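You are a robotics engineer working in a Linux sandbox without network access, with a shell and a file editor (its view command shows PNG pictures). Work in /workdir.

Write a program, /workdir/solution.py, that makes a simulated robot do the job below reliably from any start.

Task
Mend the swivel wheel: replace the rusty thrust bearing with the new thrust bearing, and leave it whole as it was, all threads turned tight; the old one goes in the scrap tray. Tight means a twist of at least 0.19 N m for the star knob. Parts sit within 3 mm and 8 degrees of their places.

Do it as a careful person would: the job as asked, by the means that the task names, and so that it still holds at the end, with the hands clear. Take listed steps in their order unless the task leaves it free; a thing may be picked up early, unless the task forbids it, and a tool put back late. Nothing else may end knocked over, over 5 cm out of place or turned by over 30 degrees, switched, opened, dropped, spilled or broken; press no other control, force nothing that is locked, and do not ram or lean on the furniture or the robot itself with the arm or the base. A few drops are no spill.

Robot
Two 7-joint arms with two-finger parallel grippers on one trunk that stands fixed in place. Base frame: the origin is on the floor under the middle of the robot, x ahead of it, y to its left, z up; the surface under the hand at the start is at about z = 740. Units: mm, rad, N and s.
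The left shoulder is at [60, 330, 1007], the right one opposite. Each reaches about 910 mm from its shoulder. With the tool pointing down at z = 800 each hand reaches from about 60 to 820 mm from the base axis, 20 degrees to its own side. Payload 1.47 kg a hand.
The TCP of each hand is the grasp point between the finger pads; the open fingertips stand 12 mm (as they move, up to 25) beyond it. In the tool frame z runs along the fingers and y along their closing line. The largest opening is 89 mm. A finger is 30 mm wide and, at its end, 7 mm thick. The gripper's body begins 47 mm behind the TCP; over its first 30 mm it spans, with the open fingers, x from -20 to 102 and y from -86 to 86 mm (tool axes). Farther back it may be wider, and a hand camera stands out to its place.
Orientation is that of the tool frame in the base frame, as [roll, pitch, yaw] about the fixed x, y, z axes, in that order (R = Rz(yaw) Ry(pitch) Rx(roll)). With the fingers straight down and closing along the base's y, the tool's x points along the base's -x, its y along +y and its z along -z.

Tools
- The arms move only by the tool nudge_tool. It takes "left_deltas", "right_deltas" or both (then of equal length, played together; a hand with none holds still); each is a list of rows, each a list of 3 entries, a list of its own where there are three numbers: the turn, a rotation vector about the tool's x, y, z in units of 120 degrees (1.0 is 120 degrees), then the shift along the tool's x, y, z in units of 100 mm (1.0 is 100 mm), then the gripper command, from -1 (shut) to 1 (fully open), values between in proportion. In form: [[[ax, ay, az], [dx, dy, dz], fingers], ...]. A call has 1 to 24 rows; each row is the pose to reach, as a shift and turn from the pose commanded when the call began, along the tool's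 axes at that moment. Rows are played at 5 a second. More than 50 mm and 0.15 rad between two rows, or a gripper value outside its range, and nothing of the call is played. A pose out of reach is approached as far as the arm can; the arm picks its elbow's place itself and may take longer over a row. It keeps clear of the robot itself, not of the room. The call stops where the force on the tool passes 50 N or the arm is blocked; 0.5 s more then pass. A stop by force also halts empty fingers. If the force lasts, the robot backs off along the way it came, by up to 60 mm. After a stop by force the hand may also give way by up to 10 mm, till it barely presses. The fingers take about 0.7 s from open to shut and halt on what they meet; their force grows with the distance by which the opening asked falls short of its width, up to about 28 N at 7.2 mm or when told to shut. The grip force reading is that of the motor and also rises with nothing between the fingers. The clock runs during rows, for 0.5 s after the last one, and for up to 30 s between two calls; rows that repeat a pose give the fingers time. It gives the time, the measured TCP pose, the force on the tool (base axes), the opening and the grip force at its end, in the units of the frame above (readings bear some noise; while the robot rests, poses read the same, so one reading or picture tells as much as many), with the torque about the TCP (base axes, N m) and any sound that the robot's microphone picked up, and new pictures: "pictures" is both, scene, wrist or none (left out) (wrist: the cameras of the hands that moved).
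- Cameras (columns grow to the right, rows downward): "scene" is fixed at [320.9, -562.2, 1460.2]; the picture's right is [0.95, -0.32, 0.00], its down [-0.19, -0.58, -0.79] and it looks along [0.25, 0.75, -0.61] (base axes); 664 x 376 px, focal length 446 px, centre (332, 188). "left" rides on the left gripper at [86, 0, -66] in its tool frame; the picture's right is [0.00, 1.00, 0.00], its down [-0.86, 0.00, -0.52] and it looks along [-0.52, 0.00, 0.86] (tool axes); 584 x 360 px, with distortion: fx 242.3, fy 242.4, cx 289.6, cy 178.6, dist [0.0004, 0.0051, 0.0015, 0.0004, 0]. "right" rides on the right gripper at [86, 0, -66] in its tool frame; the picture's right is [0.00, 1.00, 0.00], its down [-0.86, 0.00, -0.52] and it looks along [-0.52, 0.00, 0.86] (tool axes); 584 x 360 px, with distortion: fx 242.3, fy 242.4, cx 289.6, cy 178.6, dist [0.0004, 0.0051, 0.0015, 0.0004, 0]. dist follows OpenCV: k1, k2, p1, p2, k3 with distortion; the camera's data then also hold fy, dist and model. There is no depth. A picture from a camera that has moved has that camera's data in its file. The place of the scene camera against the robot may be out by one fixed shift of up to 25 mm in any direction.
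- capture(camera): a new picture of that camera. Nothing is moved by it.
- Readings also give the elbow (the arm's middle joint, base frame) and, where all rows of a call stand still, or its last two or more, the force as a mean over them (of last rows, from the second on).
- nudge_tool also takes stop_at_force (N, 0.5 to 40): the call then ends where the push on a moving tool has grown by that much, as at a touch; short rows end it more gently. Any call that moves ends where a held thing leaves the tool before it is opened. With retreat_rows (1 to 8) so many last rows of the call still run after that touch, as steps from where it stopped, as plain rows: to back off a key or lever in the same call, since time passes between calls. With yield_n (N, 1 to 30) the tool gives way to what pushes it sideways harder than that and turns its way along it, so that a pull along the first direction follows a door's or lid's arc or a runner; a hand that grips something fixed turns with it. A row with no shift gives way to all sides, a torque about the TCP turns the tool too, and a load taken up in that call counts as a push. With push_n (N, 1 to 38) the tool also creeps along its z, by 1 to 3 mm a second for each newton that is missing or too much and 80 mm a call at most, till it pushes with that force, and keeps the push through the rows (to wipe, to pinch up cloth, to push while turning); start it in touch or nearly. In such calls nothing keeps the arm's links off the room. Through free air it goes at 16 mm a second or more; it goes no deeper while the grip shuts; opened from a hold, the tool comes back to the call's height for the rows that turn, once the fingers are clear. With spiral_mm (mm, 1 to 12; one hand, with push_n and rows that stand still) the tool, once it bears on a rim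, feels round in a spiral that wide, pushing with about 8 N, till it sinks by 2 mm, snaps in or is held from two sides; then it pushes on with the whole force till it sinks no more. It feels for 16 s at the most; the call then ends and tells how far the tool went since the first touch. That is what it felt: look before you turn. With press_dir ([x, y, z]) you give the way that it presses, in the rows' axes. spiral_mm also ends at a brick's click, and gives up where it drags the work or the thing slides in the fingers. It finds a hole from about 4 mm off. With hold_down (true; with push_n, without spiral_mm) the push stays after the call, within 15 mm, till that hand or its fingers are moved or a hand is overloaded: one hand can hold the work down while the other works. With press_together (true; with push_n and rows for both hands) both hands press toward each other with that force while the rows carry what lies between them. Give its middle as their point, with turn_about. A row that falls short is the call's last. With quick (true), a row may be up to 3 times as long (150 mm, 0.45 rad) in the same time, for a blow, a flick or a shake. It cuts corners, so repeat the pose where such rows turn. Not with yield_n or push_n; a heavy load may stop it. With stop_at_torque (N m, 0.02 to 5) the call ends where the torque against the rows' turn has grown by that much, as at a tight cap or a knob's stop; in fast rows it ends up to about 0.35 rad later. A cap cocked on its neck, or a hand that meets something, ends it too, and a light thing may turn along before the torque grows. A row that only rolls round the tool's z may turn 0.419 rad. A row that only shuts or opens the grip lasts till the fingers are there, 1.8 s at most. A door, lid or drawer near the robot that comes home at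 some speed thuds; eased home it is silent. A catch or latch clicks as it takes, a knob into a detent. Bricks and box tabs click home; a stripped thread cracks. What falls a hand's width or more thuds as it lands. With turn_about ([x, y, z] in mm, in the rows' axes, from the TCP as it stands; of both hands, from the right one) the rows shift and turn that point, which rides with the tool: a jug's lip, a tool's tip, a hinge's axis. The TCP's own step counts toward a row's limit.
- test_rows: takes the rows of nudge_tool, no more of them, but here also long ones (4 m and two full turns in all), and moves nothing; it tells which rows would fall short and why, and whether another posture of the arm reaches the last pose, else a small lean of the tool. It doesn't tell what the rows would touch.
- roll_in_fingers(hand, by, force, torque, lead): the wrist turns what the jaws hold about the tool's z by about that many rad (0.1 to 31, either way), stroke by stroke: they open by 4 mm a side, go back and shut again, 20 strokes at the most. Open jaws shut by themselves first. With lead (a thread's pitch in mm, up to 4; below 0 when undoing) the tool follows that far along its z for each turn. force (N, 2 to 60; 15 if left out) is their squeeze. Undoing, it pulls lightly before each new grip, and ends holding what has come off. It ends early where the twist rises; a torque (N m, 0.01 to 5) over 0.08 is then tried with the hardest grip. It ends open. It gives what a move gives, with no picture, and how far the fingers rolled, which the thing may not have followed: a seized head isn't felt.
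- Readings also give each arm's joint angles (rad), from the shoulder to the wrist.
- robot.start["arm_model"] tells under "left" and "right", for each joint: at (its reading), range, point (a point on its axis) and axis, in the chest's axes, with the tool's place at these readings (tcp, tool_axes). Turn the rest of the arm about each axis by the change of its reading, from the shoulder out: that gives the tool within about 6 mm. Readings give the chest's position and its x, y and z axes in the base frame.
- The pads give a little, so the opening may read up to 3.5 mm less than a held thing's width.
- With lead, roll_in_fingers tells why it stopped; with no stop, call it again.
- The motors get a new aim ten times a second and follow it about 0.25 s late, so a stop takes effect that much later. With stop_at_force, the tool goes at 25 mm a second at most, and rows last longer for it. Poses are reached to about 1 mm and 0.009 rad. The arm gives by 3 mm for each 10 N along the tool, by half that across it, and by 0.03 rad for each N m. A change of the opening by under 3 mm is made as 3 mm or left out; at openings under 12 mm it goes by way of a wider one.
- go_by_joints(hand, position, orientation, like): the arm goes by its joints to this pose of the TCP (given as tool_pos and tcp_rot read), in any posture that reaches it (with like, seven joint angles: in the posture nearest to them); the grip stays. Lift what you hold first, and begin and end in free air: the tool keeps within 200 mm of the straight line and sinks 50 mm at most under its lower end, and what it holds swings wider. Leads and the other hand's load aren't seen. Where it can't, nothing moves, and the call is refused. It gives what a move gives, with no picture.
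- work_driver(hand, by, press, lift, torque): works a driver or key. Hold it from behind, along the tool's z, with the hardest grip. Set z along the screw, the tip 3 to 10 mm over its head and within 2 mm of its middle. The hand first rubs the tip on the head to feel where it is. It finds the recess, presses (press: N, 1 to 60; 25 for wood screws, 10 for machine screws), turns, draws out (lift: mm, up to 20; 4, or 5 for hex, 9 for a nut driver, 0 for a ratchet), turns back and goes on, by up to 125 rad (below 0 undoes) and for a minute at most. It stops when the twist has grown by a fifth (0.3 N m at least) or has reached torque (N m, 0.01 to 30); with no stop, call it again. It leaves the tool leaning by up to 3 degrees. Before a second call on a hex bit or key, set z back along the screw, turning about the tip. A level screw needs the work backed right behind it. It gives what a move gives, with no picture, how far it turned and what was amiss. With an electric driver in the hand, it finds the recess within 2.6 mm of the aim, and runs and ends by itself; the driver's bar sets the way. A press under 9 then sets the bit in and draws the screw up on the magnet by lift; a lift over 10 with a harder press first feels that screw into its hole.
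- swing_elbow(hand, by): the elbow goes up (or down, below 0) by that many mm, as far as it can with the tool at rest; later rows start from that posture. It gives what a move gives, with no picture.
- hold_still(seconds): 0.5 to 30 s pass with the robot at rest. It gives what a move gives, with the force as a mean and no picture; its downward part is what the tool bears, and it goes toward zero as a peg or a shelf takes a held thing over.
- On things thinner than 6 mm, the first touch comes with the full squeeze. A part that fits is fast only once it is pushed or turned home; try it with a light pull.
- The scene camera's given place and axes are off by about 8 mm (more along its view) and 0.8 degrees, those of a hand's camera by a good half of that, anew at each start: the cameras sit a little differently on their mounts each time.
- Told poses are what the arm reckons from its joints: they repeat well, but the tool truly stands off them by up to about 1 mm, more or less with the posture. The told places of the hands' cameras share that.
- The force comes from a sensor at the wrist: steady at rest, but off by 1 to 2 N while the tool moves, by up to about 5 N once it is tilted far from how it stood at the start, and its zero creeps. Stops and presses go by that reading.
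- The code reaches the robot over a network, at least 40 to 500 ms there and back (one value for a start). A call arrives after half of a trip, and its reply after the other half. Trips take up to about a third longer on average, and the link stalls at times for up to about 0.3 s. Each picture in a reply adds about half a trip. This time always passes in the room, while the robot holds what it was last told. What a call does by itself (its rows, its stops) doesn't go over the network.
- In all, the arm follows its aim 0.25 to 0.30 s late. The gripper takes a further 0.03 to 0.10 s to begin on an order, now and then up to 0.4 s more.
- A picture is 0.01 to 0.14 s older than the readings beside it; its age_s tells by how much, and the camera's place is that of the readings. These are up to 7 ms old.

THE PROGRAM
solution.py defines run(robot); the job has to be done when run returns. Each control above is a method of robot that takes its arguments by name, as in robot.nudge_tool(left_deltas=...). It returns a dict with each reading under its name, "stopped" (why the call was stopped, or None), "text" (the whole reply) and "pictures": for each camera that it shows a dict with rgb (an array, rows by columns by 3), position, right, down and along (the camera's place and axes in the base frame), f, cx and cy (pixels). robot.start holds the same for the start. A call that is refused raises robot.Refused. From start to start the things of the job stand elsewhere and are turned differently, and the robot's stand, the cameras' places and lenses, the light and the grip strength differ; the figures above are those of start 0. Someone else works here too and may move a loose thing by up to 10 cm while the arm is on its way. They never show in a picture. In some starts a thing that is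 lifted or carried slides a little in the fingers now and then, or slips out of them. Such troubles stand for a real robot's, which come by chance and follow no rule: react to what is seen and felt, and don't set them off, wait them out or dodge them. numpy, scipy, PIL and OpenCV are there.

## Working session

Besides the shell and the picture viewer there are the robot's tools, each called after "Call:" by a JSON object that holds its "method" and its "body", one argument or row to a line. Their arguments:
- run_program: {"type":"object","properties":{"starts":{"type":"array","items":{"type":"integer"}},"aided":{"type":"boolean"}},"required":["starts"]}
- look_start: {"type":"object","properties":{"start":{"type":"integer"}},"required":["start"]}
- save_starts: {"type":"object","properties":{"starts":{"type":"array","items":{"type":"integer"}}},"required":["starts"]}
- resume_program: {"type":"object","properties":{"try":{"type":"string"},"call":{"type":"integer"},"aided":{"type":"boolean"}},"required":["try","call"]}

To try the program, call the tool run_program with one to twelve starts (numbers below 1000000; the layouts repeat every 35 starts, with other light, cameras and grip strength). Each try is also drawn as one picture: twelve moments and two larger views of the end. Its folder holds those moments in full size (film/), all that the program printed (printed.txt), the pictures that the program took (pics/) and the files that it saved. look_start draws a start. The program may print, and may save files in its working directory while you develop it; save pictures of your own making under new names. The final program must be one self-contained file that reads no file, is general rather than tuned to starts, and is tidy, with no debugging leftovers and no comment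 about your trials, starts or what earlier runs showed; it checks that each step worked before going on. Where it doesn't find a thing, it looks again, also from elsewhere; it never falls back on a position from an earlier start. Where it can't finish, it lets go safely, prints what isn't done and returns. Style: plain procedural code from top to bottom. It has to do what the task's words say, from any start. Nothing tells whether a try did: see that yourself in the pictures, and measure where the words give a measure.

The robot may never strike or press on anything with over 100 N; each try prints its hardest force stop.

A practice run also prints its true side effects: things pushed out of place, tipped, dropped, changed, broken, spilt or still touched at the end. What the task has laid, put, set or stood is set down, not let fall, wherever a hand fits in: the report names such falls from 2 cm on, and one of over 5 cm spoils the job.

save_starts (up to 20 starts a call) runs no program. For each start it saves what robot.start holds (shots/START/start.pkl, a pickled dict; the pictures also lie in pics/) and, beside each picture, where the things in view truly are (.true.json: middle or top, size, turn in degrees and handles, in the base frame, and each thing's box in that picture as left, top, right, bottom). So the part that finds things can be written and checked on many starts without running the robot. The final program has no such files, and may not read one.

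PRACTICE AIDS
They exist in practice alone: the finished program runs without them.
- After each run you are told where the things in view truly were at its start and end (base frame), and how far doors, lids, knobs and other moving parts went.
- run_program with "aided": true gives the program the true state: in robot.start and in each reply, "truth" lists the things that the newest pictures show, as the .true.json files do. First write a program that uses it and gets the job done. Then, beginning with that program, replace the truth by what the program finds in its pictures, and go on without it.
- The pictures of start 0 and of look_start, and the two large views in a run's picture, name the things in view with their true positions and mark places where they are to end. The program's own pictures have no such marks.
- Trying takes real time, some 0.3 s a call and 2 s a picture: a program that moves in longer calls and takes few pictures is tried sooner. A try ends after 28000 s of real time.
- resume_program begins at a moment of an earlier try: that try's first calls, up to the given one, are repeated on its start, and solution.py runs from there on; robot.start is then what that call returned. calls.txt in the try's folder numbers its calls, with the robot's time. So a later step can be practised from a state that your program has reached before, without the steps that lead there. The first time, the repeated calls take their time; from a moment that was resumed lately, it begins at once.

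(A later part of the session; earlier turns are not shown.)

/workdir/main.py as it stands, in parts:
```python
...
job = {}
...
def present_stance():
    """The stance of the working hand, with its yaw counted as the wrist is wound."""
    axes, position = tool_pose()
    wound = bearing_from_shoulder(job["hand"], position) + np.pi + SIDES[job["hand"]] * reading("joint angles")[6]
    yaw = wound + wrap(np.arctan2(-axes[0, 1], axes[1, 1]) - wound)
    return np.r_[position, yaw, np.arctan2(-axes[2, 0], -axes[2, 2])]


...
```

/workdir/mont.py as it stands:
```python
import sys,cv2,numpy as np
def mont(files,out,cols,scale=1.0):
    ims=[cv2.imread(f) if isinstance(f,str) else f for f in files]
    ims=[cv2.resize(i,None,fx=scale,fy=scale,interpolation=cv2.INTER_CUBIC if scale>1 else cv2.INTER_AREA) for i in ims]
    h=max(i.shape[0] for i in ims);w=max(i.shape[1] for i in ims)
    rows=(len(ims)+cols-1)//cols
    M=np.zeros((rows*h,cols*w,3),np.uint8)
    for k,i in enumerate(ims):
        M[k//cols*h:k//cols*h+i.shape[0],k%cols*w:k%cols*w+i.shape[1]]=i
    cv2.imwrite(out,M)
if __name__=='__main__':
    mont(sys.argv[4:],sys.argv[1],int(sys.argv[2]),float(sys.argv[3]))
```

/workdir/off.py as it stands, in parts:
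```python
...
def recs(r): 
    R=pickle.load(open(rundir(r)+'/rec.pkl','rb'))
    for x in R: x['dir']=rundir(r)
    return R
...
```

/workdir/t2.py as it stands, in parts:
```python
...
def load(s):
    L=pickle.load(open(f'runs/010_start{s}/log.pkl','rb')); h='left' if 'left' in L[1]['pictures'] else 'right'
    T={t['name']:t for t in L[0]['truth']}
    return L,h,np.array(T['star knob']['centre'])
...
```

```bash
cd /workdir && d=$(ls -d runs/014*start21); sed -n 1,60p $d/log.txt | cut -c1-220; grep -n "joint" $d/log.txt | cut -c1-300 | head -30
```

```text
  1    3.6 . r  13  [299.4 -399.9 1150.3 y314 l-0.00] w 88.8 F [-0.3  0.1  0.3] Tz 0.00  
  1    3.6 calibrate left
  2    6.1   . l  7  [340.2 159.6 1100.4 y12 l-0.60] w 88.8 F [0.5 0.  0.4] Tz -0.01  
  3    7.9   . l  1  [340.2 160.0 1100.3 y12 l-0.60] w 45.6 F [ 0.3  0.4 -0.1] Tz 0.03  
  4    9.2   . l  1 {'pictures': 'wrist'} [340.2 160.0 1100.3 y12 l-0.60] w 45.6 F [0.3 0.4 0. ] Tz 0.03  
  5   11.2   . l  1  [340.2 160.0 1100.3 y12 l-0.60] w 88.8 F [ 0.5  0.4 -0.1] Tz 0.03  
  6   12.5   . l  1 {'pictures': 'wrist'} [340.2 160.0 1100.3 y12 l-0.60] w 88.8 F [ 0.4  0.3 -0.2] Tz 0.02  
  6   12.5 = calibrate [ 83.9   1.2 -65. ] (0.5s)
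  6   12.5 measure_stack [620. 145. 865.]
  7   16.0   . l  9  [577.1 157.9 1024.3 y10 l-0.00] w 88.8 F [ 0.5 -0.6 -0.2] Tz 0.00  
  8   17.3   . l  1 {'pictures': 'wrist'} [576.9 158.1 1024.1 y10 l0.00] w 88.8 F [ 0.  -0.1 -0.2] Tz 0.00  
  9   19.5   . l  3  [627.2 150.9 988.6 y10 l-0.00] w 88.8 F [0.2 0.6 0.1] Tz -0.01  
 10   20.8   . l  1 {'pictures': 'wrist'} [627.1 150.8 988.5 y10 l-0.00] w 88.8 F [0.3 0.2 0.2] Tz 0.01  
 11   24.9   . l  14  [626.4 151.0 990.6 y100 l0.00] w 88.8 F [-0.1  0.1  0.3] Tz 0.00  
 12   26.2   . l  1 {'pictures': 'wrist'} [626.4 150.9 990.7 y100 l-0.00] w 88.8 F [0.1 0.  0.3] Tz 0.00  
 13   30.4   . l  14  [624.9 150.6 991.1 y190 l-0.00] w 88.8 F [0.  0.1 0. ] Tz 0.00  
 14   31.9   . l  1 {'pictures': 'wrist'} [624.8 150.4 991.0 y190 l-0.00] w 88.8 F [0.1 0.1 0. ] Tz 0.00  
 14   31.9 = measure_stack (True, [0.81], (array([624.9, 150.2, 866.5]), np.float64(-0.2), 'at [623.4 150.2 946.3] tilt 0 ERR [-1.6  0.2  1.3] ttilt 0')) (0.6s)
 14   31.9 find ('tray',)
 15   34.8   . l  6  [626.1 73.5 982.9 y226 l-0.00] w 88.8 F [0.2 0.1 0.3] Tz 0.00  
 16   37.3   . l  7  [624.3 -2.2 944.5 y261 l-0.00] w 88.8 F [-0.1 -0.5  0.1] Tz -0.01  
 16   37.3     TEXT left hand out of reach, approached as far as the arm can: row 6 (row 6: joint 1 at its end (1 is at the shoulder); short by 6.0 mm and 0.035 rad) | left joints allow a turn about the tool's z of: [5.4
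 17   38.8   . l  2  [624.9 -3.0 943.7 y262 l-0.00] w 88.8 F [ 0.  -0.5  0.1] Tz 0.00  
 17   38.8     TEXT left hand out of reach, approached as far as the arm can: row 1 (row 1: joint 1 at its end (1 is at the shoulder); short by 10.0 mm and 0.07 rad) | left joints allow a turn about the tool's z of: [5.4
 18   40.6   . l  2  [633.0 3.1 939.7 y268 l0.01] w 88.8 F [ 0.1 -0.1 -0.2] Tz 0.01  
 19   41.9   . l  1 {'pictures': 'wrist'} [633.1 2.9 938.8 y268 l0.01] w 88.8 F [ 0.   0.  -0.1] Tz 0.00  
 19   41.9   = accept tray True share 0.61 col 0.50 at [626.2 -77.5 764.3] tilt 0 ERR [ 1.2 -2.5 -1.7] ttilt 0 [0.61] (0.0s)
 19   41.9 find ('new bearing',)
 20   44.6   . l  4  [573.5 91.2 983.3 y269 l0.01] w 88.8 F [0.4 0.  0.2] Tz 0.00  
 21   46.2   . l  3  [531.6 148.6 982.6 y269 l-0.00] w 88.8 F [ 0.1 -0.3  0.2] Tz 0.00  
 22   49.0   . l  8  [439.3 283.5 842.2 y270 l0.00] w 88.8 F [-0.1  0.  -0.1] Tz 0.00  
 23   50.3   . l  1 {'pictures': 'wrist'} [439.9 283.9 842.5 y270 l0.00] w 88.8 F [ 0.1  0.1 -0.2] Tz 0.00  
 23   50.3   = accept new bearing True share 0.77 col 0.78 at [441.3 274.5 747.5] tilt 0 ERR [ 0.3 -0.5  1.5] ttilt 0 [0.77] (0.0s)
 23   50.3 transfer ('knob', 'table')
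 23   50.3   unscrew 
 24   53.8     . l  10  [547.8 206.3 982.6 y207 l0.01] w 63.9 F [0.2 0.2 0.2] Tz 0.00  
 25   56.3     . l  7  [625.2 151.0 992.5 y162 l-0.00] w 63.9 F [0.  0.3 0.5] Tz 0.00  
 26   58.8     . l  7 {'stop_at_force': 7} [624.8 149.2 968.3 y162 l-0.00] w 63.9 F [-0.1 -0.1  0. ] Tz 0.00  
 27   60.1     . l  1  [625.2 150.5 968.6 y162 l-0.00] w 63.9 F [0.  0.  0.3] Tz 0.00  
 28  128.5     . l roll_in_fingers 0 {'hand': 'left', 'by': -31, 'force': 25, 'torque': 0.8, 'lead': -1.75} [624.1 151.1 974.0 y282 l-0.02] w 64.8 F [ 0.2 -0.2  0.2] Tz 0.00  
 28  128.5       TEXT fingers rolled: -14.661 | strokes: 6
 29  129.8     . l  1  [624.9 150.1 974.3 y282 l-0.01] w 64.8 F [ 0.1 -0.3  0.3] Tz 0.00  
 30  193.0     . l roll_in_fingers 0 {'hand': 'left', 'by': -31, 'force': 25, 'torque': 0.8, 'lead': -1.75} [624.4 150.5 978.8 y303 l0.01] w 64.8 F [ 0.2 -0.4  0.3] Tz 0.00  
 30  193.0       TEXT fingers rolled: -12.915 | strokes: 5
 31  194.3     . l  1  [624.8 150.4 979.0 y303 l-0.00] w 64.8 F [ 0.5 -0.2  0.3] Tz 0.00  
 32  255.2     . l roll_in_fingers 0 {'hand': 'left', 'by': -31, 'force': 25, 'torque': 0.8, 'lead': -1.75} [625.0 149.9 988.2 y303 l-0.00] w 43.5 F [ 0.1 -0.2 -0.5] Tz -0.01 STOP it has come off its thread and is still 
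 32  255.2       TEXT fingers rolled: -12.566 | strokes: 5 | stopped: it has come off its thread and is still held
 33  257.0     . l  3 {'stop_at_force': 10} [625.1 150.2 998.1 y303 l-0.00] w 43.5 F [ 0.3  0.2 -0.2] Tz -0.02  
 34  258.3     . l  1 {'pictures': 'wrist'} [625.0 150.1 998.3 y303 l-0.00] w 43.5 F [ 0.2  0.2 -0.1] Tz -0.01  
 34  258.3     = measure_hold knob [0.92, 0.9, 0.56] mid [-0.3  0.  21.1] up -0.00 at [623.9 150.2 971. ] tilt 0 ERR [-1.1 -0.8  0. ] ttilt 1 (1.1s)
 34  258.3   put ('knob', 'table')
 35  261.5     . l  2  [592.0 151.6 996.0 y302 l-0.00] w 43.5 F [-0.2  0.1 -0.4] Tz 0.00  
 36  263.0     . l  2  [562.2 153.8 969.7 y302 l0.00] w 43.5 F [ 0.  -0.1 -0.4] Tz 0.00  
 37  265.7     . l  7  [439.8 160.3 827.7 y300 l0.00] w 43.5 F [ 0.1 -0.2  0. ] Tz 0.00  
 38  266.9     . l  1 {'pictures': 'wrist'} [439.7 160.3 827.5 y300 l0.00] w 43.5 F [ 0.1 -0.2 -0.1] Tz 0.00  
 38  266.9     = measure_hold knob [0.94, 0.92, 0.92] mid [-0.3  0.  21. ] up -0.00 at [439.  160.6 800.3] tilt 0 ERR [-1.  -0.4  0.3] ttilt 1 (1.2s)
 39  270.1     . l  1  [440.1 160.7 821.3 y300 l-0.00] w 43.5 F [ 0.2  0.3 -0.3] Tz 0.00  
 40  272.6     . l  7 {'stop_at_force': 4} [439.8 159.9 789.2 y300 l-0.00] w 43.5 F [ 0.  -0.5 -0.2] Tz 0.00  
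 41  275.3     . l  10 {'stop_at_force': 3} [439.9 160.1 780.9 y300 l-0.00] w 43.5 F [ 0.4 -0.2  0.4] Tz 0.00 STOP stopped in row 8 (left hand): the force on the tool changed by as much as was asked; the commanded pose n
 41  275.3     let_go 
22: 16   37.3     TEXT left hand out of reach, approached as far as the arm can: row 6 (row 6: joint 1 at its end (1 is at the shoulder); short by 6.0 mm and 0.035 rad) | left joints allow a turn about the tool's z of: [5.411, -0.524]
24: 17   38.8     TEXT left hand out of reach, approached as far as the arm can: row 1 (row 1: joint 1 at its end (1 is at the shoulder); short by 10.0 mm and 0.07 rad) | left joints allow a turn about the tool's z of: [5.411, -0.524]
140: 92  390.5       TEXT left hand out of reach, approached as far as the arm can: row 1 (row 1: joint 1 at its end (1 is at the shoulder); short by 12.0 mm and 0.035 rad) | left joints allow a turn about the tool's z of: [4.887, -1.047]
146: 94  394.2       TEXT left hand out of reach, approached as far as the arm can: row 1 (row 1: joint 1 at its end (1 is at the shoulder); short by 29.0 mm and 0.052 rad) | left joints allow a turn about the tool's z of: [4.887, -1.047]
152: 96  398.0       TEXT left hand out of reach, approached as far as the arm can: row 1 (row 1: joint 1 at its end (1 is at the shoulder); short by 27.0 mm and 0.035 rad) | left joints allow a turn about the tool's z of: [4.887, -1.047]
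156: 97  399.6       TEXT left hand out of reach, approached as far as the arm can: row 2 (row 2: joint 1 at its end (1 is at the shoulder); short by 3.0 mm and 0.0 rad) | left joints allow a turn about the tool's z of: [4.887, -1.047]
159: 98  401.1       TEXT left hand out of reach, approached as far as the arm can: row 1 (row 1: joint 1 at its end (1 is at the shoulder); short by 26.0 mm and 0.035 rad) | left joints allow a turn about the tool's z of: [4.887, -1.047]
163: 99  403.1       TEXT left hand out of reach, approached as far as the arm can: row 5 (row 5: joint 1 at its end (1 is at the shoulder); short by 4.0 mm and 0.0 rad) | left joints allow a turn about the tool's z of: [4.887, -1.047]
166:100  404.6       TEXT left hand out of reach, approached as far as the arm can: row 1 (row 1: joint 1 at its end (1 is at the shoulder); short by 29.0 mm and 0.035 rad) | left joints allow a turn about the tool's z of: [4.887, -1.047]
170:101  406.1       TEXT left hand out of reach, approached as far as the arm can: row 2 (row 2: joint 1 at its end (1 is at the shoulder); short by 3.0 mm and 0.0 rad) | left joints allow a turn about the tool's z of: [4.887, -1.047]
173:102  407.5       TEXT left hand out of reach, approached as far as the arm can: row 1 (row 1: joint 1 at its end (1 is at the shoulder); short by 25.0 mm and 0.035 rad) | left joints allow a turn about the tool's z of: [4.887, -1.047]
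177:103  409.0       TEXT left hand out of reach, approached as far as the arm can: row 2 (row 2: joint 1 at its end (1 is at the shoulder); short by 4.0 mm and 0.0 rad) | left joints allow a turn about the tool's z of: [4.887, -1.047]
180:104  410.4       TEXT left hand out of reach, approached as far as the arm can: row 1 (row 1: joint 1 at its end (1 is at the shoulder); short by 25.0 mm and 0.035 rad) | left joints allow a turn about the tool's z of: [4.887, -1.047]
184:105  411.9       TEXT left hand out of reach, approached as far as the arm can: row 2 (row 2: joint 1 at its end (1 is at the shoulder); short by 4.0 mm and 0.0 rad) | left joints allow a turn about the tool's z of: [4.887, -1.047]
187:106  413.4       TEXT left hand out of reach, approached as far as the arm can: row 1 (row 1: joint 1 at its end (1 is at the shoulder); short by 26.0 mm and 0.035 rad) | left joints allow a turn about the tool's z of: [4.887, -1.047]
191:107  414.9       TEXT left hand out of reach, approached as far as the arm can: row 2 (row 2: joint 1 at its end (1 is at the shoulder); short by 4.0 mm and 0.0 rad) | left joints allow a turn about the tool's z of: [4.887, -1.047]
```

```bash
cd /workdir && python3 -c "
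import pickle,numpy as np
np.set_printoptions(precision=3,suppress=True,linewidth=200)
for s in (0,21):
    st=pickle.load(open(f'shots/{s}/start.pkl','rb'))
    print(st.keys())
    for h in ('left','right'):
        m=st['arm_model'][h]
        for k,v in m.items(): print(h,k,np.array(v).tolist())
    print(st['chest position'],st['chest axes'])
"; d=$(ls -d runs/014*start21); sed -n 118,150p $d/log.txt | cut -c1-200; head -c 3000 $d/calls.txt
```

```text
dict_keys(['stopped', 'text', 'time', 'left_tool_pos', 'left_tcp_rot', 'left_contact_force', 'left_wrist_torque', 'left_grip_width', 'left_gripper_force', 'left_joint angles', 'left_elbow', 'right_tool_pos', 'right_tcp_rot', 'right_contact_force', 'right_wrist_torque', 'right_grip_width', 'right_gripper_force', 'right_joint angles', 'right_elbow', 'chest position', 'chest axes', 'pictures', 'arm_model'])
left at [1.30376, -0.67248, -0.52185, 1.99701, -0.32027, 1.73974, -2.31588]
left range [[-3.05433, 3.05433], [-2.02458, 2.05949], [-3.05433, 3.05433], [-0.05236, 3.15905], [-3.05433, 3.05433], [-1.65806, 3.10669], [-3.05433, 3.05433]]
left point [[60.0, 330.0, 0.0], [60.0, 330.0, 0.0], [11.8, 506.0, 229.2], [46.5, 478.6, 257.6], [285.1, 256.2, 387.7], [285.1, 256.2, 387.7], [336.6, 200.4, 290.7]]
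left axis [[0.0, 0.0, -1.0], [0.9645, 0.2639, 0.0], [0.1644, -0.6008, -0.7823], [0.7332, 0.6049, -0.3105], [-0.6688, 0.7242, -0.1683], [0.7347, 0.6784, -0.0003], [0.0001, 0.0002, 1.0]]
left slides [False, False, False, False, False, False, False]
left tcp [336.6, 200.3, 140.9]
left tool_axes [[-1.0, -0.0005, 0.0001], [-0.0005, 1.0, -0.0002], [-0.0001, -0.0002, -1.0]]
right at [0.61348, -0.14504, 0.05655, 1.60483, 0.00785, 1.6818, -2.47226]
right range [[-3.05433, 3.05433], [-2.02458, 2.05949], [-3.05433, 3.05433], [-0.05236, 3.15905], [-3.05433, 3.05433], [-1.65806, 3.10669], [-3.05433, 3.05433]]
right point [[60.0, -330.0, 0.0], [60.0, -330.0, 0.0], [25.4, -354.4, 289.9], [66.1, -322.1, 297.5], [325.7, -115.4, 412.4], [325.7, -115.4, 412.4], [385.3, -68.3, 315.4]]
right axis [[0.0, 0.0, 1.0], [-0.5757, 0.8177, 0.0], [-0.1182, -0.0832, 0.9895], [-0.6205, 0.7842, -0.0082], [0.7788, 0.6174, 0.1105], [-0.6212, 0.7837, -0.0003], [0.0, -0.0004, -1.0]]
right slides [False, False, False, False, False, False, False]
right tcp [385.3, -68.3, 165.6]
right tool_axes [[-1.0, -0.001, 0.0], [-0.001, 1.0, -0.0004], [0.0, -0.0004, -1.0]]
[-0.2, 0.1, 1006.9] [[1.0, 0.0004, 0.0], [-0.0004, 1.0, 0.0], [0.0, 0.0, 1.0]]
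dict_keys(['stopped', 'text', 'time', 'left_tool_pos', 'left_tcp_rot', 'left_contact_force', 'left_wrist_torque', 'left_grip_width', 'left_gripper_force', 'left_joint angles', 'left_elbow', 'right_tool_pos', 'right_tcp_rot', 'right_contact_force', 'right_wrist_torque', 'right_grip_width', 'right_gripper_force', 'right_joint angles', 'right_elbow', 'chest position', 'chest axes', 'pictures', 'arm_model'])
left at [1.46922, -0.81228, -0.70459, 1.92841, -0.51121, 1.85232, -2.35585]
left range [[-3.05433, 3.05433], [-2.02458, 2.05949], [-3.05433, 3.05433], [-0.05236, 3.15905], [-3.05433, 3.05433], [-1.65806, 3.10669], [-3.05433, 3.05433]]
left point [[60.0, 330.0, 0.0], [60.0, 330.0, 0.0], [38.4, 541.6, 201.5], [75.1, 517.7, 230.6], [321.2, 325.0, 390.5], [321.2, 325.0, 390.5], [374.9, 271.2, 293.5]]
left axis [[0.0, 0.0, -1.0], [0.9948, 0.1014, 0.0], [0.0736, -0.7221, -0.6878], [0.7128, 0.5205, -0.4702], [-0.6792, 0.6796, -0.2773], [0.7074, 0.7069, -0.0002], [0.0004, -0.0002, 1.0]]
left slides [False, False, False, False, False, False, False]
left tcp [374.9, 271.3, 143.7]
left tool_axes [[-1.0, -0.0001, 0.0004], [-0.0001, 1.0, 0.0002], [-0.0004, 0.0002, -1.0]]
right at [0.16197, 0.1508, 0.40282, 1.4097, -0.06004, 1.59279, -2.58169]
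right range [[-3.05433, 3.05433], [-2.02458, 2.05949], [-3.05433, 3.05433], [-0.05236, 3.15905], [-3.05433, 3.05433], [-1.65806, 3.10669], [-3.05433, 3.05433]]
right point [[60.0, -330.0, 0.0], [60.0, -330.0, 0.0], [103.4, -322.9, 289.7], [147.2, -294.9, 282.4], [438.4, -118.0, 367.4], [438.4, -118.0, 367.4], [502.9, -77.7, 270.4]]
right axis [[0.0, 0.0, 1.0], [-0.1613, 0.9869, 0.0], [0.1482, 0.0242, 0.9887], [-0.5309, 0.8454, 0.0589], [0.8474, 0.5306, 0.0222], [-0.5307, 0.8476, -0.001], [0.0007, -0.0008, -1.0]]
right slides [False, False, False, False, False, False, False]
right tcp [503.0, -77.8, 120.6]
right tool_axes [[-1.0, 0.0005, -0.0007], [0.0005, 1.0, -0.0008], [0.0007, -0.0008, -1.0]]
[0.0, -0.2, 1006.9] [[1.0, 0.0004, 0.0], [-0.0004, 1.0, 0.0], [0.0, 0.0, 1.0]]
 79  360.9     . l  10 {'stop_at_force': 10} [440.4 -39.5 824.1 y181 l-0.02] w 72.3 F [0.3 0.1 0.2] Tz 0.00  
 80  362.1     . l  1 {'pictures': 'wrist'} [440.3 -39.6 823.8 y181 l-0.02] w 72.3 F [0.3 0.  0.2] Tz -0.01  
 80  362.1     = accept bracket True share 0.80 col 0.42 at [440.1 -39.3 761. ] tilt 0 ERR [-0.9 -0.3  0. ] ttilt 0 [0.8] (0.0s)
 80  362.1 transfer ('rusty bearing', 'tray')
 80  362.1   pick ('rusty bearing', 'tray')
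 80  362.1     = plan_pick rusty bearing left [618.0 150.2 896.7 y-180 l-0.78] w 39.4 (0.6s)
 81  365.9     . l  9  [587.5 117.2 965.4 y180 l-0.65] w 57.6 F [ 0.2  0.3 -0.2] Tz -0.02  
 82  367.1     . l  1  [599.2 129.5 965.3 y180 l-0.70] w 57.6 F [0.3 0.  0. ] Tz 0.00  
 83  369.4     . l  2  [619.4 151.4 942.3 y180 l-0.78] w 57.6 F [0.4 0.2 0.1] Tz -0.03  
 84  370.7     . l  1 {'pictures': 'wrist'} [619.3 151.3 942.3 y180 l-0.78] w 57.6 F [0.4 0.3 0. ] Tz -0.03  
 84  370.7     = accept rusty bearing True share 0.45 col 0.60 at [624.3 150.2 872.5] tilt 0 ERR [-0.7  0.2  1.5] ttilt 0 [0.45, 0.5] (0.0s)
 84  370.7     = plan_pick rusty bearing left [617.4 150.2 896.7 y-180 l-0.78] w 39.4 (0.6s)
 85  373.6     . l  1  [616.5 150.2 936.6 y180 l-0.78] w 57.6 F [0.  0.2 0.3] Tz -0.02  
 86  376.6     . l  10 {'stop_at_force': 7} [617.6 149.8 896.2 y180 l-0.77] w 57.6 F [ 0.5  0.  -0.3] Tz 0.01  
 87  378.6     . l  1  [617.9 149.9 896.2 y180 l-0.77] w 39.9 F [ 0.1  0.5 -0.3] Tz -0.01  
 88  383.4     . l  18 {'stop_at_force': 10} [617.6 149.3 985.9 y180 l-0.77] w 39.9 F [ 0.  -0.2 -1.1] Tz 0.02  
 89  384.6     . l  1 {'pictures': 'wrist'} [617.4 149.1 985.5 y180 l-0.77] w 39.9 F [ 0.1 -0.1 -0.8] Tz 0.02  
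 89  384.6     = measure_hold rusty bearing [0.61, 0.66, 0.62] mid [-12.5   0.   22.3] up -0.77 at [624.  149.1 960.8] tilt 0 ERR [0.  0.1 0.8] ttilt 0 (0.2s)
 89  384.6   put ('rusty bearing', 'tray')
 90  386.8     . l  2  [617.9 101.5 984.2 y189 l-0.78] w 39.9 F [-0.2  0.1 -0.5] Tz -0.03  
 91  389.0     . l  5  [620.3 -2.5 907.8 y210 l-0.77] w 39.9 F [-0.1 -0.1 -0.8] Tz 0.01  
 92  390.5     . l  4  [619.9 -13.8 895.8 y212 l-0.77] w 39.9 F [ 0.1 -1.  -1.3] Tz 0.12  
 92  390.5       TEXT left hand out of reach, approached as far as the arm can: row 1 (row 1: joint 1 at its end (1 is at the shoulder); short by 12.0 mm and 0.035 rad) | left joints allow a turn abou
 92  390.5     !! put the arm doesn't reach that far
 92  390.5   back_off 
 93  392.7     . l  5 {'stop_at_force': 10} [621.0 -11.4 916.6 y212 l-0.77] w 39.9 F [ 0.   0.2 -0.9] Tz -0.01  
 93  392.7   put ('rusty bearing', 'tray')
 94  394.2     . l  4  [620.9 -11.5 916.4 y212 l-0.77] w 39.9 F [ 0.   0.4 -0.8] Tz -0.02  
 94  394.2       TEXT left hand out of reach, approached as far as the arm can: row 1 (row 1: joint 1 at its end (1 is at the shoulder); short by 29.0 mm and 0.052 rad) | left joints allow a turn abou
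 94  394.2     !! put the arm doesn't reach that far
 94  394.2   back_off 
 95  396.5     . l  5 {'stop_at_force': 10} [621.2 -10.3 936.6 y212 l-0.77] w 39.9 F [ 0.  -0.3 -0.8] Tz 0.03  
 95  396.5   put ('rusty bearing', 'tray')
1 3.6 s nudge_tool
2 6.1 s nudge_tool
3 7.9 s nudge_tool
4 9.2 s nudge_tool
5 11.2 s nudge_tool
6 12.5 s nudge_tool
7 16.0 s nudge_tool
8 17.3 s nudge_tool
9 19.5 s nudge_tool
10 20.8 s nudge_tool
11 24.9 s nudge_tool
12 26.2 s nudge_tool
13 30.4 s nudge_tool
14 31.9 s nudge_tool
15 34.8 s nudge_tool
16 37.3 s nudge_tool
17 38.8 s nudge_tool
18 40.6 s nudge_tool
19 41.9 s nudge_tool
20 44.6 s nudge_tool
21 46.2 s nudge_tool
22 49.0 s nudge_tool
23 50.3 s nudge_tool
24 53.8 s nudge_tool
25 56.3 s nudge_tool
26 58.8 s nudge_tool
27 60.1 s nudge_tool
28 128.5 s roll_in_fingers
29 129.8 s nudge_tool
30 193.0 s roll_in_fingers
31 194.3 s nudge_tool
32 255.2 s roll_in_fingers
33 257.0 s nudge_tool
34 258.3 s nudge_tool
35 261.5 s nudge_tool
36 263.0 s nudge_tool
37 265.7 s nudge_tool
38 266.9 s nudge_tool
39 270.1 s nudge_tool
40 272.6 s nudge_tool
41 275.3 s nudge_tool
42 276.7 s nudge_tool
43 279.8 s nudge_tool
44 281.1 s nudge_tool
45 284.6 s nudge_tool
46 286.1 s nudge_tool
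47 287.4 s nudge_tool
48 289.8 s nudge_tool
49 293.0 s nudge_tool
50 295.0 s nudge_tool
51 297.9 s nudge_tool
52 299.2 s nudge_tool
53 301.7 s nudge_tool
54 304.4 s nudge_tool
55 305.7 s nudge_tool
56 307.7 s nudge_tool
57 310.2 s nudge_tool
58 312.8 s nudge_tool
59 314.2 s nudge_tool
60 317.4 s nudge_tool
61 318.8 s nudge_tool
62 323.4 s nudge_tool
63 325.1 s nudge_tool
64 326.5 s nudge_tool
65 327.8 s nudge_tool
66 329.8 s nudge_tool
67 333.1 s nudge_tool
68 335.4 s nudge_tool
69 339.7 s nudge_tool
70 341.0 s nudge_tool
71 343.2 s nudge_tool
72 344.9 s nudge_tool
73 347.7 s nudge_tool
74 348.9 s nudge_tool
75 351.1 s nudge_tool
76 353.6 s nudge_tool
77 356.2 s nudge_tool
78 357.8 s nudge_tool
79 360.9 s nudge_tool
80 362.1 s nudge_tool
81 365.9 s nudge_tool
82 367.1 s nudge_tool
83 369.4 s nudge_tool
84 370.7 s nudge_tool
85 373.6 s nudge_tool
86 376.6 s nudge_tool
87 378.6 s nudge_tool
88 383.4 s nudge_tool
89 384.6 s nudge_tool
90 386.8 s nudge_tool
91 389.0 s nudge_tool
92 390.5 s nudge_tool
93 392.7 s nudge_tool
94 394.2 s nudge_tool
95 396.5 s nudge_tool
96 398.0 s nudge_tool
97 399.6 s nudge_tool
98 401.1 s nudge_tool
99 403.1 s nudge_tool
100 404.6 s nudge_tool
101 406.1 s nudge_tool
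102 407.5 s nudge_tool
103 409.0 s nudge_tool
104 410.4 s nudge_tool
105 411.9 s nudge_tool
106 413.4 s nudge_tool
107 414.9 s nudge_tool
108 418.2 s nudge_tool
109 424.1 s nudge_tool
110 427.0 s nudge_tool
111 428.4 s nudge_tool
112 431.3 s nudge_tool
113 437.2 s nudge_tool
114 439.9 s nudge_tool
```

```bash
cd /workdir && python3 -c "
from off import *
R=recs('014_start21')
for r in R:
    n=r['job']['now']; h=r['job']['hand']
    M.job.clear(); M.job.update(r['job'])
    s=M.present_stance()
    print(r['pic'],h,s[:3],round(np.degrees(s[3])),round(s[4],2),n[h+'_joint angles'],n[h+'_elbow'])
"
```

```text
(19, 'left') left [633.1   2.9 938.8] 268 0.01 [3.054, -1.251, -1.536, 1.035, -1.312, 1.751, 2.52] [341.1, 302.2, 1100.9]
(23, 'left') left [439.9 283.9 842.5] 270 0.0 [1.768, -1.504, -1.344, 2.403, -1.356, 1.674, 2.62] [168.1, 606.0, 1037.9]
(34, 'left') left [625.  150.1 998.3] 303 -0.0 [2.721, -0.654, -2.065, 1.374, -0.569, 1.445, 2.777] [259.9, 369.1, 1223.8]
(38, 'left') left [439.7 160.3 827.5] 300 0.0 [2.206, -0.267, -1.791, 2.41, -0.405, 0.714, 2.819] [154.1, 371.1, 1287.1]
(44, 'left') left [439.9 159.8 825.5] 300 -0.0 [2.224, -0.272, -1.808, 2.41, -0.414, 0.71, 2.826] [156.0, 371.1, 1286.0]
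(47, 'left') left [624.9 149.2 992.7] 300 0.0 [2.726, -0.648, -2.082, 1.393, -0.56, 1.422, 2.723] [259.1, 368.1, 1224.9]
(52, 'left') left [624.7 149.7 987.3] 300 -0.0 [2.716, -0.654, -2.072, 1.407, -0.572, 1.412, 2.731] [259.8, 369.9, 1224.0]
(55, 'left') left [440.7  58.3 813. ] 285 -0.07 [2.726, -0.552, -2.03, 2.147, -0.693, 0.916, 2.962] [238.0, 357.0, 1243.9]
(61, 'left') left [440.3  58.  813.7] 285 -0.07 [2.721, -0.555, -2.021, 2.147, -0.698, 0.922, 2.958] [238.1, 357.9, 1244.1]
(65, 'left') left [624.5 164.6 960.8] 180 0.0 [2.552, -0.887, -1.763, 1.461, -0.866, 1.496, 0.77] [283.0, 416.9, 1183.9]
(70, 'left') left [623.3 163.8 992.6] 180 0.0 [2.574, -0.852, -1.749, 1.393, -0.833, 1.559, 0.749] [278.9, 408.0, 1193.1]
(74, 'left') left [440.7 -40.8 825.1] 180 -0.02 [2.866, -0.892, -1.873, 1.916, -0.984, 1.121, 1.4] [303.1, 346.9, 1179.0]
(80, 'left') left [440.3 -39.6 823.8] 181 -0.02 [2.866, -0.887, -1.876, 1.923, -0.99, 1.115, 1.414] [301.9, 346.0, 1180.1]
(84, 'left') left [619.3 151.3 942.3] 180 -0.78 [2.176, -0.541, -1.728, 2.173, -1.665, 0.656, 1.553] [192.9, 429.9, 1254.2]
(89, 'left') left [617.4 149.1 985.5] 180 -0.77 [2.07, -0.517, -1.576, 2.15, -1.501, 0.703, 1.419] [175.2, 431.9, 1262.1]
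```

```bash
cd /workdir && python3 -c "
from off import *
for run in ('014_start1','014_start3','014_start7','014_start9','014_start23','013_start0'):
  R=recs(run); print(run, R[0]['job']['stack'][1]); last=None
  for r in R[::3]:
    n=r['job']['now']; h=r['job']['hand']
    M.job.clear(); M.job.update(r['job'])
    s=M.present_stance()
    print('  ',r['pic'],s[:3],round(np.degrees(s[3])),round(s[4],2),n[h+'_joint angles'][:4],n[h+'_elbow'])
" | cut -c1-140; python3 -c "
import json,glob
for s in range(35):
    T={t['name']:t for f in glob.glob(f'/workdir/shots/{s}/pics/*.true.json') for t in (lambda j: j if isinstance(j,list) else j.get('things',j))(json.load(open(f)))}
    print(s,[round(x) for x in T['star knob']['centre'][:2]],[round(x) for x in T['new thrust bearing']['centre']] if 'new thrust bearing' in T else None,end=' | ')
"
```

```text
014_start1 [574.6   0.2 865.3]
   (17, 'right') [ 645.  -231.   940.1] 180 -0.0 [0.995, 0.798, -1.211, 1.492] [222.9, -170.0, 1199.0]
   (36, 'right') [389.7   0.5 823.7] 360 -0.0 [0.143, 0.262, 0.651, 2.229] [170.0, -281.9, 1279.1]
   (50, 'right') [573.6  -0.5 985.9] 360 -0.0 [0.162, 0.548, 0.581, 1.325] [242.9, -271.1, 1234.1]
   (59, 'right') [388.2 100.6 813.5] 360 -0.07 [0.353, 0.545, 0.614, 1.878] [225.8, -237.1, 1234.9]
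   (74, 'right') [574.5  14.3 991.4] 360 -0.0 [0.199, 0.588, 0.583, 1.251] [249.0, -261.8, 1227.2]
   (86, 'right') [571.   -1.8 941.7] 360 0.6 [0.164, 0.258, 0.506, 1.991] [173.9, -284.9, 1277.8]
   (95, 'right') [ 570.  -221.4  829.4] 330 0.61 [0.03, 0.253, 0.267, 2.272] [182.0, -313.2, 1277.9]
   (107, 'right') [309.5  59.9 812.3] 330 -0.0 [0.096, 0.36, 0.913, 2.246] [188.0, -276.0, 1270.2]
   (116, 'right') [ 574.9 -224.7  825.3] 330 -0.0 [-0.475, 0.482, 0.731, 1.981] [226.9, -377.0, 1249.1]
   (124, 'right') [ 574.3 -224.6  827.5] 315 -0.01 [-0.429, 0.461, 0.682, 1.976] [224.8, -369.0, 1251.1]
   (136, 'right') [508.6   1.3 827.3] 360 0.3 [-0.023, 0.475, 0.744, 2.049] [229.1, -297.9, 1249.9]
   (145, 'right') [460.8   0.2 892.3] 360 -0.0 [-0.188, 0.407, 0.974, 1.943] [209.0, -314.1, 1264.1]
   (154, 'right') [505.9  -0.1 826.9] 360 0.45 [0.049, 0.415, 0.663, 2.124] [214.0, -290.0, 1258.1]
   (163, 'right') [461.7   0.5 891.9] 360 -0.0 [-0.164, 0.4, 0.946, 1.939] [206.9, -311.0, 1264.9]
   (173, 'right') [461.7  -0.  892.8] 360 0.0 [-0.161, 0.38, 0.934, 1.951] [202.8, -311.2, 1267.1]
   (182, 'right') [508.4   1.5 828.5] 360 0.3 [0.003, 0.464, 0.717, 2.046] [226.0, -294.9, 1251.2]
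   (191, 'right') [461.3  -0.3 892.7] 360 0.01 [-0.175, 0.391, 0.953, 1.95] [205.0, -311.8, 1266.0]
   (200, 'right') [509.9   1.5 828.2] 360 0.3 [0.012, 0.463, 0.705, 2.044] [225.9, -294.0, 1251.0]
   (210, 'right') [508.9   0.7 827.9] 360 0.3 [0.021, 0.456, 0.693, 2.051] [224.1, -293.2, 1251.8]
   (219, 'right') [461.6   0.1 892.6] 360 -0.01 [-0.147, 0.386, 0.922, 1.941] [204.1, -309.1, 1266.9]
   (228, 'right') [508.2   0.7 827.2] 360 0.3 [0.003, 0.463, 0.712, 2.051] [225.8, -295.2, 1252.1]
   (237, 'right') [462.1   0.3 892.5] 360 -0.0 [-0.14, 0.384, 0.915, 1.941] [203.9, -308.1, 1267.0]
   (247, 'right') [461.3   0.3 891.9] 360 -0.0 [-0.155, 0.384, 0.93, 1.948] [204.0, -310.1, 1266.9]
   (256, 'right') [508.9   1.1 827.3] 360 0.3 [0.028, 0.456, 0.686, 2.047] [225.1, -291.9, 1252.0]
   (265, 'right') [460.9   0.7 892.4] 360 0.0 [-0.14, 0.379, 0.915, 1.946] [202.9, -308.1, 1267.1]
   (278, 'right') [579.3  -1.6 984.4] 345 0.31 [0.049, 0.431, 0.733, 1.597] [216.0, -287.1, 1256.8]
   (297, 'right') [390.1 -98.8 816.2] 360 0.01 [-0.302, 0.066, 0.908, 2.485] [122.0, -305.9, 1297.0]
   (315, 'right') [388.3  99.1 813.2] 360 0.0 [0.236, 0.569, 0.757, 1.92] [236.0, -251.0, 1232.8]
   (332, 'right') [574.2  -0.3 991.6] 360 -0.0 [0.065, 0.6, 0.75, 1.293] [254.1, -282.1, 1227.0]
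   (344, 'right') [575.4   0.5 990.1] 347 0.01 [0.089, 0.585, 0.709, 1.304] [250.9, -279.1, 1229.1]
014_start3 [574.9  99.9 866.3]
   (17, 'left') [577.3 -76.2 938.3] 270 0.0 [1.248, 1.051, -1.257, 1.063] [191.0, 97.0, 1138.0]
   (39, 'left') [389.7 101.  824.1] 285 -0.0 [0.677, 0.019, -0.072, 2.48] [108.1, 295.9, 1299.1]
   (53, 'left') [574.8 100.2 987.8] 285 -0.0 [0.536, 0.309, -0.136, 1.59] [183.0, 266.1, 1270.0]
   (67, 'left') [574.7 114.8 960.6] 180 -0.0 [0.375, 0.3, 0.023, 1.677] [186.9, 279.1, 1270.8]
   (82, 'left') [390.2 199.5 824.5] 180 -0.01 [0.346, -0.127, 0.033, 2.648] [74.0, 322.9, 1304.0]
   (93, 'left') [ 570.9 -131.4  829.2] 225 -0.77 [0.848, 1.115, 0.281, 0.873] [238.1, 105.9, 1091.1]
   (95, 'left') [ 566.2 -131.6  832. ] 210 -0.78 [0.768, 0.897, 0.298, 1.276] [236.9, 138.3, 1151.0]
   (103, 'left') [ 567.5 -133.3  834.5] 225 -0.77 [0.866, 1.094, 0.248, 0.89] [233.9, 106.0, 1095.9]
   (119, 'left') [575.9  94.5 985. ] 270 0.28 [-0.187, 0.281, 0.588, 1.735] [186.0, 324.1, 1276.0]
   (137, 'left') [389.9 200.3 817.2] 180 -0.01 [-0.297, -0.134, 0.691, 2.649] [70.9, 298.0, 1302.8]
   (155, 'left') [390.4  -2.  814.4] 180 0.0 [0.068, 0.307, 0.728, 2.231] [182.9, 287.0, 1273.9]
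   (173, 'left') [574.   99.5 991.1] 180 -0.06 [-0.155, 0.319, 0.684, 1.656] [194.1, 317.0, 1272.1]
   (187, 'left') [575.2 101.  992.2] 290 -0.01 [-0.056, 0.36, 0.581, 1.566] [206.0, 308.9, 1266.0]
014_start7 [675.   49.8 865.7]
   (17, 'left') [ 633.2 -180.2  932.9] 180 -0.6 [1.396, 1.168, -1.18, 1.077] [156.1, 65.0, 1103.1]
   (38, 'left') [490.4  42.1 825.3] 285 -0.01 [0.801, 0.356, -0.22, 2.025] [172.8, 229.9, 1263.9]
   (52, 'left') [675.9  42.8 988.8] 285 0.15 [0.504, 0.723, -0.199, 0.983] [268.1, 227.0, 1192.7]
   (66, 'left') [671.7  65.2 959.1] 180 -0.15 [0.428, 0.595, 0.002, 1.276] [249.1, 243.8, 1220.1]
   (81, 'left') [486.4 -60.4 824.7] 180 -0.16 [0.726, 0.459, 0.049, 1.894] [190.1, 210.8, 1247.0]
   (92, 'left') [ 668.2 -178.3  829.2] 180 -0.78 [0.939, 1.037, -0.265, 1.127] [234.9, 113.9, 1113.1]
   (103, 'left') [697.1 239.1 823.9] 180 -0.0 [0.112, 0.742, 0.042, 1.391] [295.0, 300.8, 1188.0]
   (121, 'left') [674.5  50.  944.6] 180 -0.01 [0.391, 0.801, 0.075, 0.942] [286.9, 232.0, 1173.1]
   (135, 'left') [674.9  63.9 991.9] 180 -0.02 [0.38, 0.789, 0.066, 0.831] [285.9, 236.1, 1175.9]
   (154, 'left') [489.  141.8 807.4] 180 0.0 [0.339, 0.248, 0.075, 2.236] [174.0, 285.0, 1277.9]
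   (170, 'left') [490.9  41.3 818.9] 178 0.0 [0.468, 0.363, 0.129, 2.028] [193.0, 255.0, 1263.2]
   (195, 'left') [ 674.8   49.9 1000.2] 38 -0.01 [0.3, 0.958, 0.429, 0.538] [309.1, 230.0, 1136.1]
014_start9 [675.3 -50.1 867.2]
   (17, 'right') [ 728.1 -294.   944.4] 165 -0.01 [0.536, 1.005, -1.084, 0.955] [307.8, -237.0, 1142.9]
   (39, 'right') [488.8 -60.7 824.6] 345 0.0 [0.117, 0.351, 0.464, 2.073] [201.0, -290.2, 1266.1]
   (53, 'right') [680.7 -52.9 990.5] 345 0.15 [0.237, 0.719, 0.387, 1.018] [277.9, -256.9, 1194.9]
   (67, 'right') [672.5 -35.7 961.8] 360 0.15 [0.183, 0.7, 0.466, 1.159] [277.0, -266.2, 1201.0]
   (81, 'right') [ 487.  -159.3  824.3] 345 0.14 [-0.054, 0.154, 0.456, 2.36] [151.8, -312.0, 1289.2]
   (94, 'right') [ 671.9 -274.9  830.6] 330 0.6 [0.047, 0.464, 0.093, 1.97] [237.0, -317.0, 1245.9]
   (96, 'right') [ 598.2 -230.9  981.6] 330 0.0 [-0.216, 0.272, 0.456, 1.688] [186.0, -334.0, 1277.0]
   (106, 'right') [489.3 139.9 814.3] 330 0.01 [0.37, 0.841, 0.651, 1.426] [278.0, -211.0, 1171.0]
   (115, 'right') [ 677.4 -278.3  830.2] 330 -0.01 [-0.386, 0.757, 0.63, 1.501] [287.2, -389.1, 1191.2]
   (123, 'right') [ 676.3 -276.3  830. ] 315 -0.01 [-0.351, 0.737, 0.579, 1.513] [285.0, -382.0, 1195.1]
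   (140, 'right') [672.5 -47.2 985.1] 135 -0.68 [0.733, 0.623, -0.145, 1.276] [223.9, -193.0, 1214.9]
   (156, 'right') [671.7 -47.3 984.5] 135 -0.69 [0.74, 0.623, -0.152, 1.281] [223.1, -192.0, 1214.9]
   (168, 'right') [671.1 -45.9 984.8] 135 -0.69 [0.745, 0.623, -0.157, 1.283] [222.0, -191.0, 1215.1]
   (184, 'right') [670.6 -45.4 984.4] 135 -0.7 [0.754, 0.628, -0.166, 1.278] [222.0, -189.9, 1214.0]
   (196, 'right') [486.1 143.8 815.2] 135 -0.7 [1.112, 0.904, -0.084, 1.232] [179.9, -96.0, 1147.2]
   (209, 'right') [490.6 140.3 809.6] 135 0.0 [0.693, 0.747, 0.185, 1.438] [236.0, -171.0, 1187.0]
   (226, 'right') [ 487.5 -158.4  822.7] 165 -0.15 [0.206, 0.143, 0.195, 2.368] [149.1, -301.1, 1289.8]
   (245, 'right') [673.1 -35.7 954.8] 180 -0.15 [0.326, 0.675, 0.225, 1.171] [266.9, -247.0, 1204.0]
   (260, 'right') [674.6 -49.6 984.5] 180 -0.02 [0.34, 0.833, 0.209, 0.785] [292.8, -236.0, 1166.2]
   (278, 'right') [488.2 -60.2 814.9] 161 0.0 [0.321, 0.342, 0.25, 2.084] [195.0, -271.0, 1266.0]
   (313, 'right') [675.4 -50.2 999.2] 202 -0.0 [0.393, 0.915, 0.101, 0.588] [302.1, -224.1, 1145.1]
014_start23 [573.6 -49.5 864.6]
   (17, 'right') [ 629.3 -290.8  937.6] 180 0.0 [1.002, 0.791, -1.304, 1.607] [220.0, -173.9, 1203.0]
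   (35, 'right') [389.8 -39.1 823. ] 360 0.01 [0.096, 0.161, 0.627, 2.342] [146.1, -291.1, 1289.0]
   (49, 'right') [573.2 -50.7 985.8] 345 0.0 [0.096, 0.426, 0.517, 1.484] [219.0, -289.2, 1255.3]
   (63, 'right') [572.9 -35.4 959.4] 360 0.0 [0.115, 0.469, 0.522, 1.501] [228.9, -284.0, 1248.0]
   (77, 'right') [390.2  59.8 822. ] 360 -0.01 [0.295, 0.4, 0.602, 2.049] [199.1, -256.9, 1260.0]
   (88, 'right') [ 569.4 -269.2  828.8] 330 0.6 [0.07, 0.215, 0.093, 2.323] [172.9, -317.1, 1281.9]
   (100, 'right') [499.2 -70.  827.4] 360 0.31 [0.23, 0.232, 0.321, 2.288] [169.1, -287.1, 1280.9]
   (106, 'right') [461.7 -71.1 889.4] 360 -0.0 [0.101, 0.136, 0.483, 2.129] [143.0, -296.9, 1290.9]
   (112, 'right') [499.1 -70.1 825.9] 360 0.3 [0.194, 0.244, 0.361, 2.278] [172.9, -288.9, 1279.0]
   (118, 'right') [462.1 -70.8 888.9] 360 -0.0 [0.056, 0.14, 0.531, 2.131] [144.0, -298.9, 1291.1]
   (126, 'right') [462.  -71.6 889. ] 360 -0.0 [0.052, 0.141, 0.534, 2.129] [144.0, -298.8, 1291.2]
   (132, 'right') [499.1 -70.1 826.5] 360 0.29 [0.154, 0.246, 0.4, 2.276] [174.0, -292.1, 1279.0]
   (138, 'right') [462.3 -71.5 888.4] 360 0.01 [0.031, 0.14, 0.559, 2.136] [144.0, -299.9, 1291.0]
   (144, 'right') [499.3 -69.5 827.1] 360 0.3 [0.143, 0.246, 0.412, 2.276] [173.9, -292.1, 1278.9]
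   (150, 'right') [461.9 -70.4 888.5] 360 -0.0 [0.01, 0.148, 0.581, 2.128] [146.0, -300.0, 1290.0]
   (158, 'right') [462.1 -70.9 888.5] 360 0.01 [0.0, 0.143, 0.592, 2.136] [145.0, -301.0, 1291.2]
   (164, 'right') [497.6 -70.1 826.4] 360 0.45 [0.175, 0.223, 0.365, 2.332] [167.9, -291.9, 1282.0]
   (170, 'right') [462.2 -71.5 889.2] 360 -0.0 [-0.026, 0.148, 0.616, 2.129] [147.0, -302.0, 1290.1]
   (176, 'right') [498.7 -69.  827. ] 360 0.3 [0.089, 0.251, 0.466, 2.276] [175.9, -296.1, 1279.0]
   (184, 'right') [498.1 -69.4 826.3] 360 0.44 [0.152, 0.229, 0.391, 2.327] [169.0, -292.9, 1281.0]
   (190, 'right') [462.1 -71.3 888.9] 360 -0.0 [-0.049, 0.152, 0.641, 2.129] [146.8, -302.9, 1290.0]
   (196, 'right') [497.8 -69.5 827. ] 360 0.45 [0.138, 0.227, 0.405, 2.328] [169.0, -294.0, 1282.3]
   (202, 'right') [461.7 -71.5 889.1] 360 -0.0 [-0.063, 0.152, 0.654, 2.129] [146.9, -303.1, 1289.9]
   (210, 'right') [461.7 -70.9 888.5] 360 -0.0 [-0.072, 0.152, 0.661, 2.133] [147.0, -304.1, 1290.1]
   (216, 'right') [497.9 -70.1 826.9] 360 0.3 [0.051, 0.257, 0.504, 2.276] [177.1, -299.0, 1278.9]
   (228, 'right') [ 628.3 -215.4  889.5] 330 0.0 [-0.117, 0.466, 0.379, 1.681] [236.1, -331.0, 1247.1]
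   (236, 'right') [497.3 -69.8 826.5] 360 0.3 [0.237, 0.234, 0.318, 2.285] [169.2, -286.9, 1280.1]
   (242, 'right') [461.9 -71.4 888.9] 360 -0.0 [0.106, 0.133, 0.478, 2.136] [142.0, -297.1, 1291.0]
   (248, 'right') [499.3 -70.  827. ] 360 0.3 [0.199, 0.239, 0.353, 2.281] [170.9, -288.8, 1280.1]
   (254, 'right') [461.4 -70.8 889.5] 360 -0.0 [0.066, 0.138, 0.52, 2.131] [143.1, -297.9, 1291.0]
   (262, 'right') [461.7 -71.8 888.9] 360 -0.0 [0.056, 0.138, 0.529, 2.131] [144.0, -299.0, 1290.9]
   (268, 'right') [498.8 -70.1 826.2] 360 0.3 [0.157, 0.246, 0.398, 2.278] [173.9, -291.1, 1278.9]
   (274, 'right') [462.1 -71.8 889. ] 360 -0.01 [0.023, 0.143, 0.562, 2.131] [145.2, -300.0, 1290.8]
   (280, 'right') [499.4 -69.5 827.1] 360 0.31 [0.129, 0.246, 0.424, 2.279] [173.9, -293.2, 1280.1]
   (286, 'right') [461.5 -71.  888.9] 360 -0.0 [0.002, 0.147, 0.59, 2.128] [145.9, -301.0, 1290.0]
   (294, 'right') [462.4 -71.2 889.3] 360 0.0 [-0.012, 0.145, 0.6, 2.133] [145.1, -300.9, 1291.1]
   (300, 'right') [497.5 -69.8 826.7] 360 0.45 [0.175, 0.223, 0.363, 2.334] [167.9, -292.1, 1281.9]
   (306, 'right') [461.8 -70.9 889.5] 360 0.0 [-0.014, 0.143, 0.602, 2.133] [145.0, -301.1, 1291.0]
013_start0 [574.9 100.5 866.4]
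   (17, 'left') [575.5 -89.7 930.2] 270 0.0 [1.255, 1.164, -1.41, 1.005] [193.9, 87.0, 1115.1]
   (37, 'left') [391.3 101.4 826.3] 285 -0.01 [0.693, 0.021, -0.087, 2.47] [108.0, 295.9, 1298.9]
   (51, 'left') [574.6 100.8 987.7] 285 -0.0 [0.55, 0.305, -0.15, 1.595] [180.9, 264.9, 1271.0]
   (65, 'left') [575.2 115.  960.7] 180 0.0 [0.475, 0.304, -0.093, 1.67] [184.9, 271.0, 1271.1]
   (79, 'left') [389.3   0.4 821.4] 180 -0.0 [0.757, 0.208, 0.03, 2.244] [140.1, 252.1, 1283.0]
   (94, 'left') [571.2  95.7 941.8] 240 -0.78 [0.956, 0.438, -0.297, 1.696] [170.0, 200.0, 1251.0]
   (100, 'left') [573.6 100.2 945.7] 240 0.0 [0.599, 0.332, -0.209, 1.684] [184.8, 257.9, 1267.1]
   (112, 'left') [ 565.1 -131.8  828.2] 210 -0.92 [1.129, 0.923, -0.216, 1.295] [183.2, 96.2, 1142.9]
   (114, 'left') [ 568.1 -131.9  832.1] 225 -0.7 [1.012, 1.047, -0.126, 0.949] [214.0, 96.1, 1108.0]
   (132, 'left') [593.6 263.7 820.1] 225 0.0 [0.243, 0.412, -0.129, 1.948] [221.9, 297.1, 1255.2]
   (148, 'left') [390.4  -0.1 822.3] 180 0.0 [0.613, 0.213, 0.175, 2.236] [147.0, 257.9, 1282.2]
   (167, 'left') [575.1 114.7 963.2] 180 -0.01 [0.361, 0.291, 0.04, 1.684] [185.0, 281.0, 1273.0]
   (183, 'left') [574.2 100.2 982.4] 180 -0.06 [0.361, 0.265, 0.08, 1.676] [177.0, 281.0, 1276.1]
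   (200, 'left') [390.  100.7 814.2] 180 0.01 [0.436, 0.051, 0.169, 2.48] [116.1, 293.9, 1297.1]
   (235, 'left') [574.9 100.4 992.8] 154 -0.0 [0.262, 0.307, 0.187, 1.581] [190.0, 284.9, 1271.0]
0 [575, 100] [594, 264, 758] | 1 [575, 0] [505, 0, 758] | 2 [575, 50] [613, 139, 758] | 3 [575, 100] [575, 171, 758] | 4 [575, 100] [493, 186, 758] | 5 [625, 50] [516, 201, 758] | 6 [575, -50] [610, 85, 758] | 7 [675, 50] [698, 239, 758] | 8 [675, 50] [604, 54, 758] | 9 [675, -50] [693, 37, 758] | 10 [575, -50] [571, 19, 758] | 11 [625, 0] [517, 56, 758] | 12 [625, 150] [553, 285, 758] | 13 [575, 0] [500, -62, 758] | 14 [575, 50] [479, 252, 758] | 15 [575, 50] [559, 235, 758] | 16 [575, 50] [472, 128, 758] | 17 [575, 150] [602, 323, 758] | 18 [575, 0] [502, -12, 758] | 19 [575, 0] [557, 68, 758] | 20 [575, 100] [532, 321, 758] | 21 [625, 150] [441, 275, 746] | 22 [675, 150] [583, 113, 758] | 23 [575, -50] [497, -70, 758] | 24 [625, 50] [551, 193, 758] | 25 [625, 0] [516, 136, 758] | 26 [625, 100] [641, 297, 758] | 27 [675, 100] [592, 174, 758] | 28 [575, 50] [569, 201, 758] | 29 [575, -50] [606, 25, 758] | 30 [575, 100] [502, 268, 758] | 31 [625, 0] [562, 160, 758] | 32 [625, 100] [651, 217, 758] | 33 [575, 50] [472, 151, 758] | 34 [575, 100] [614, 175, 758] | 
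```

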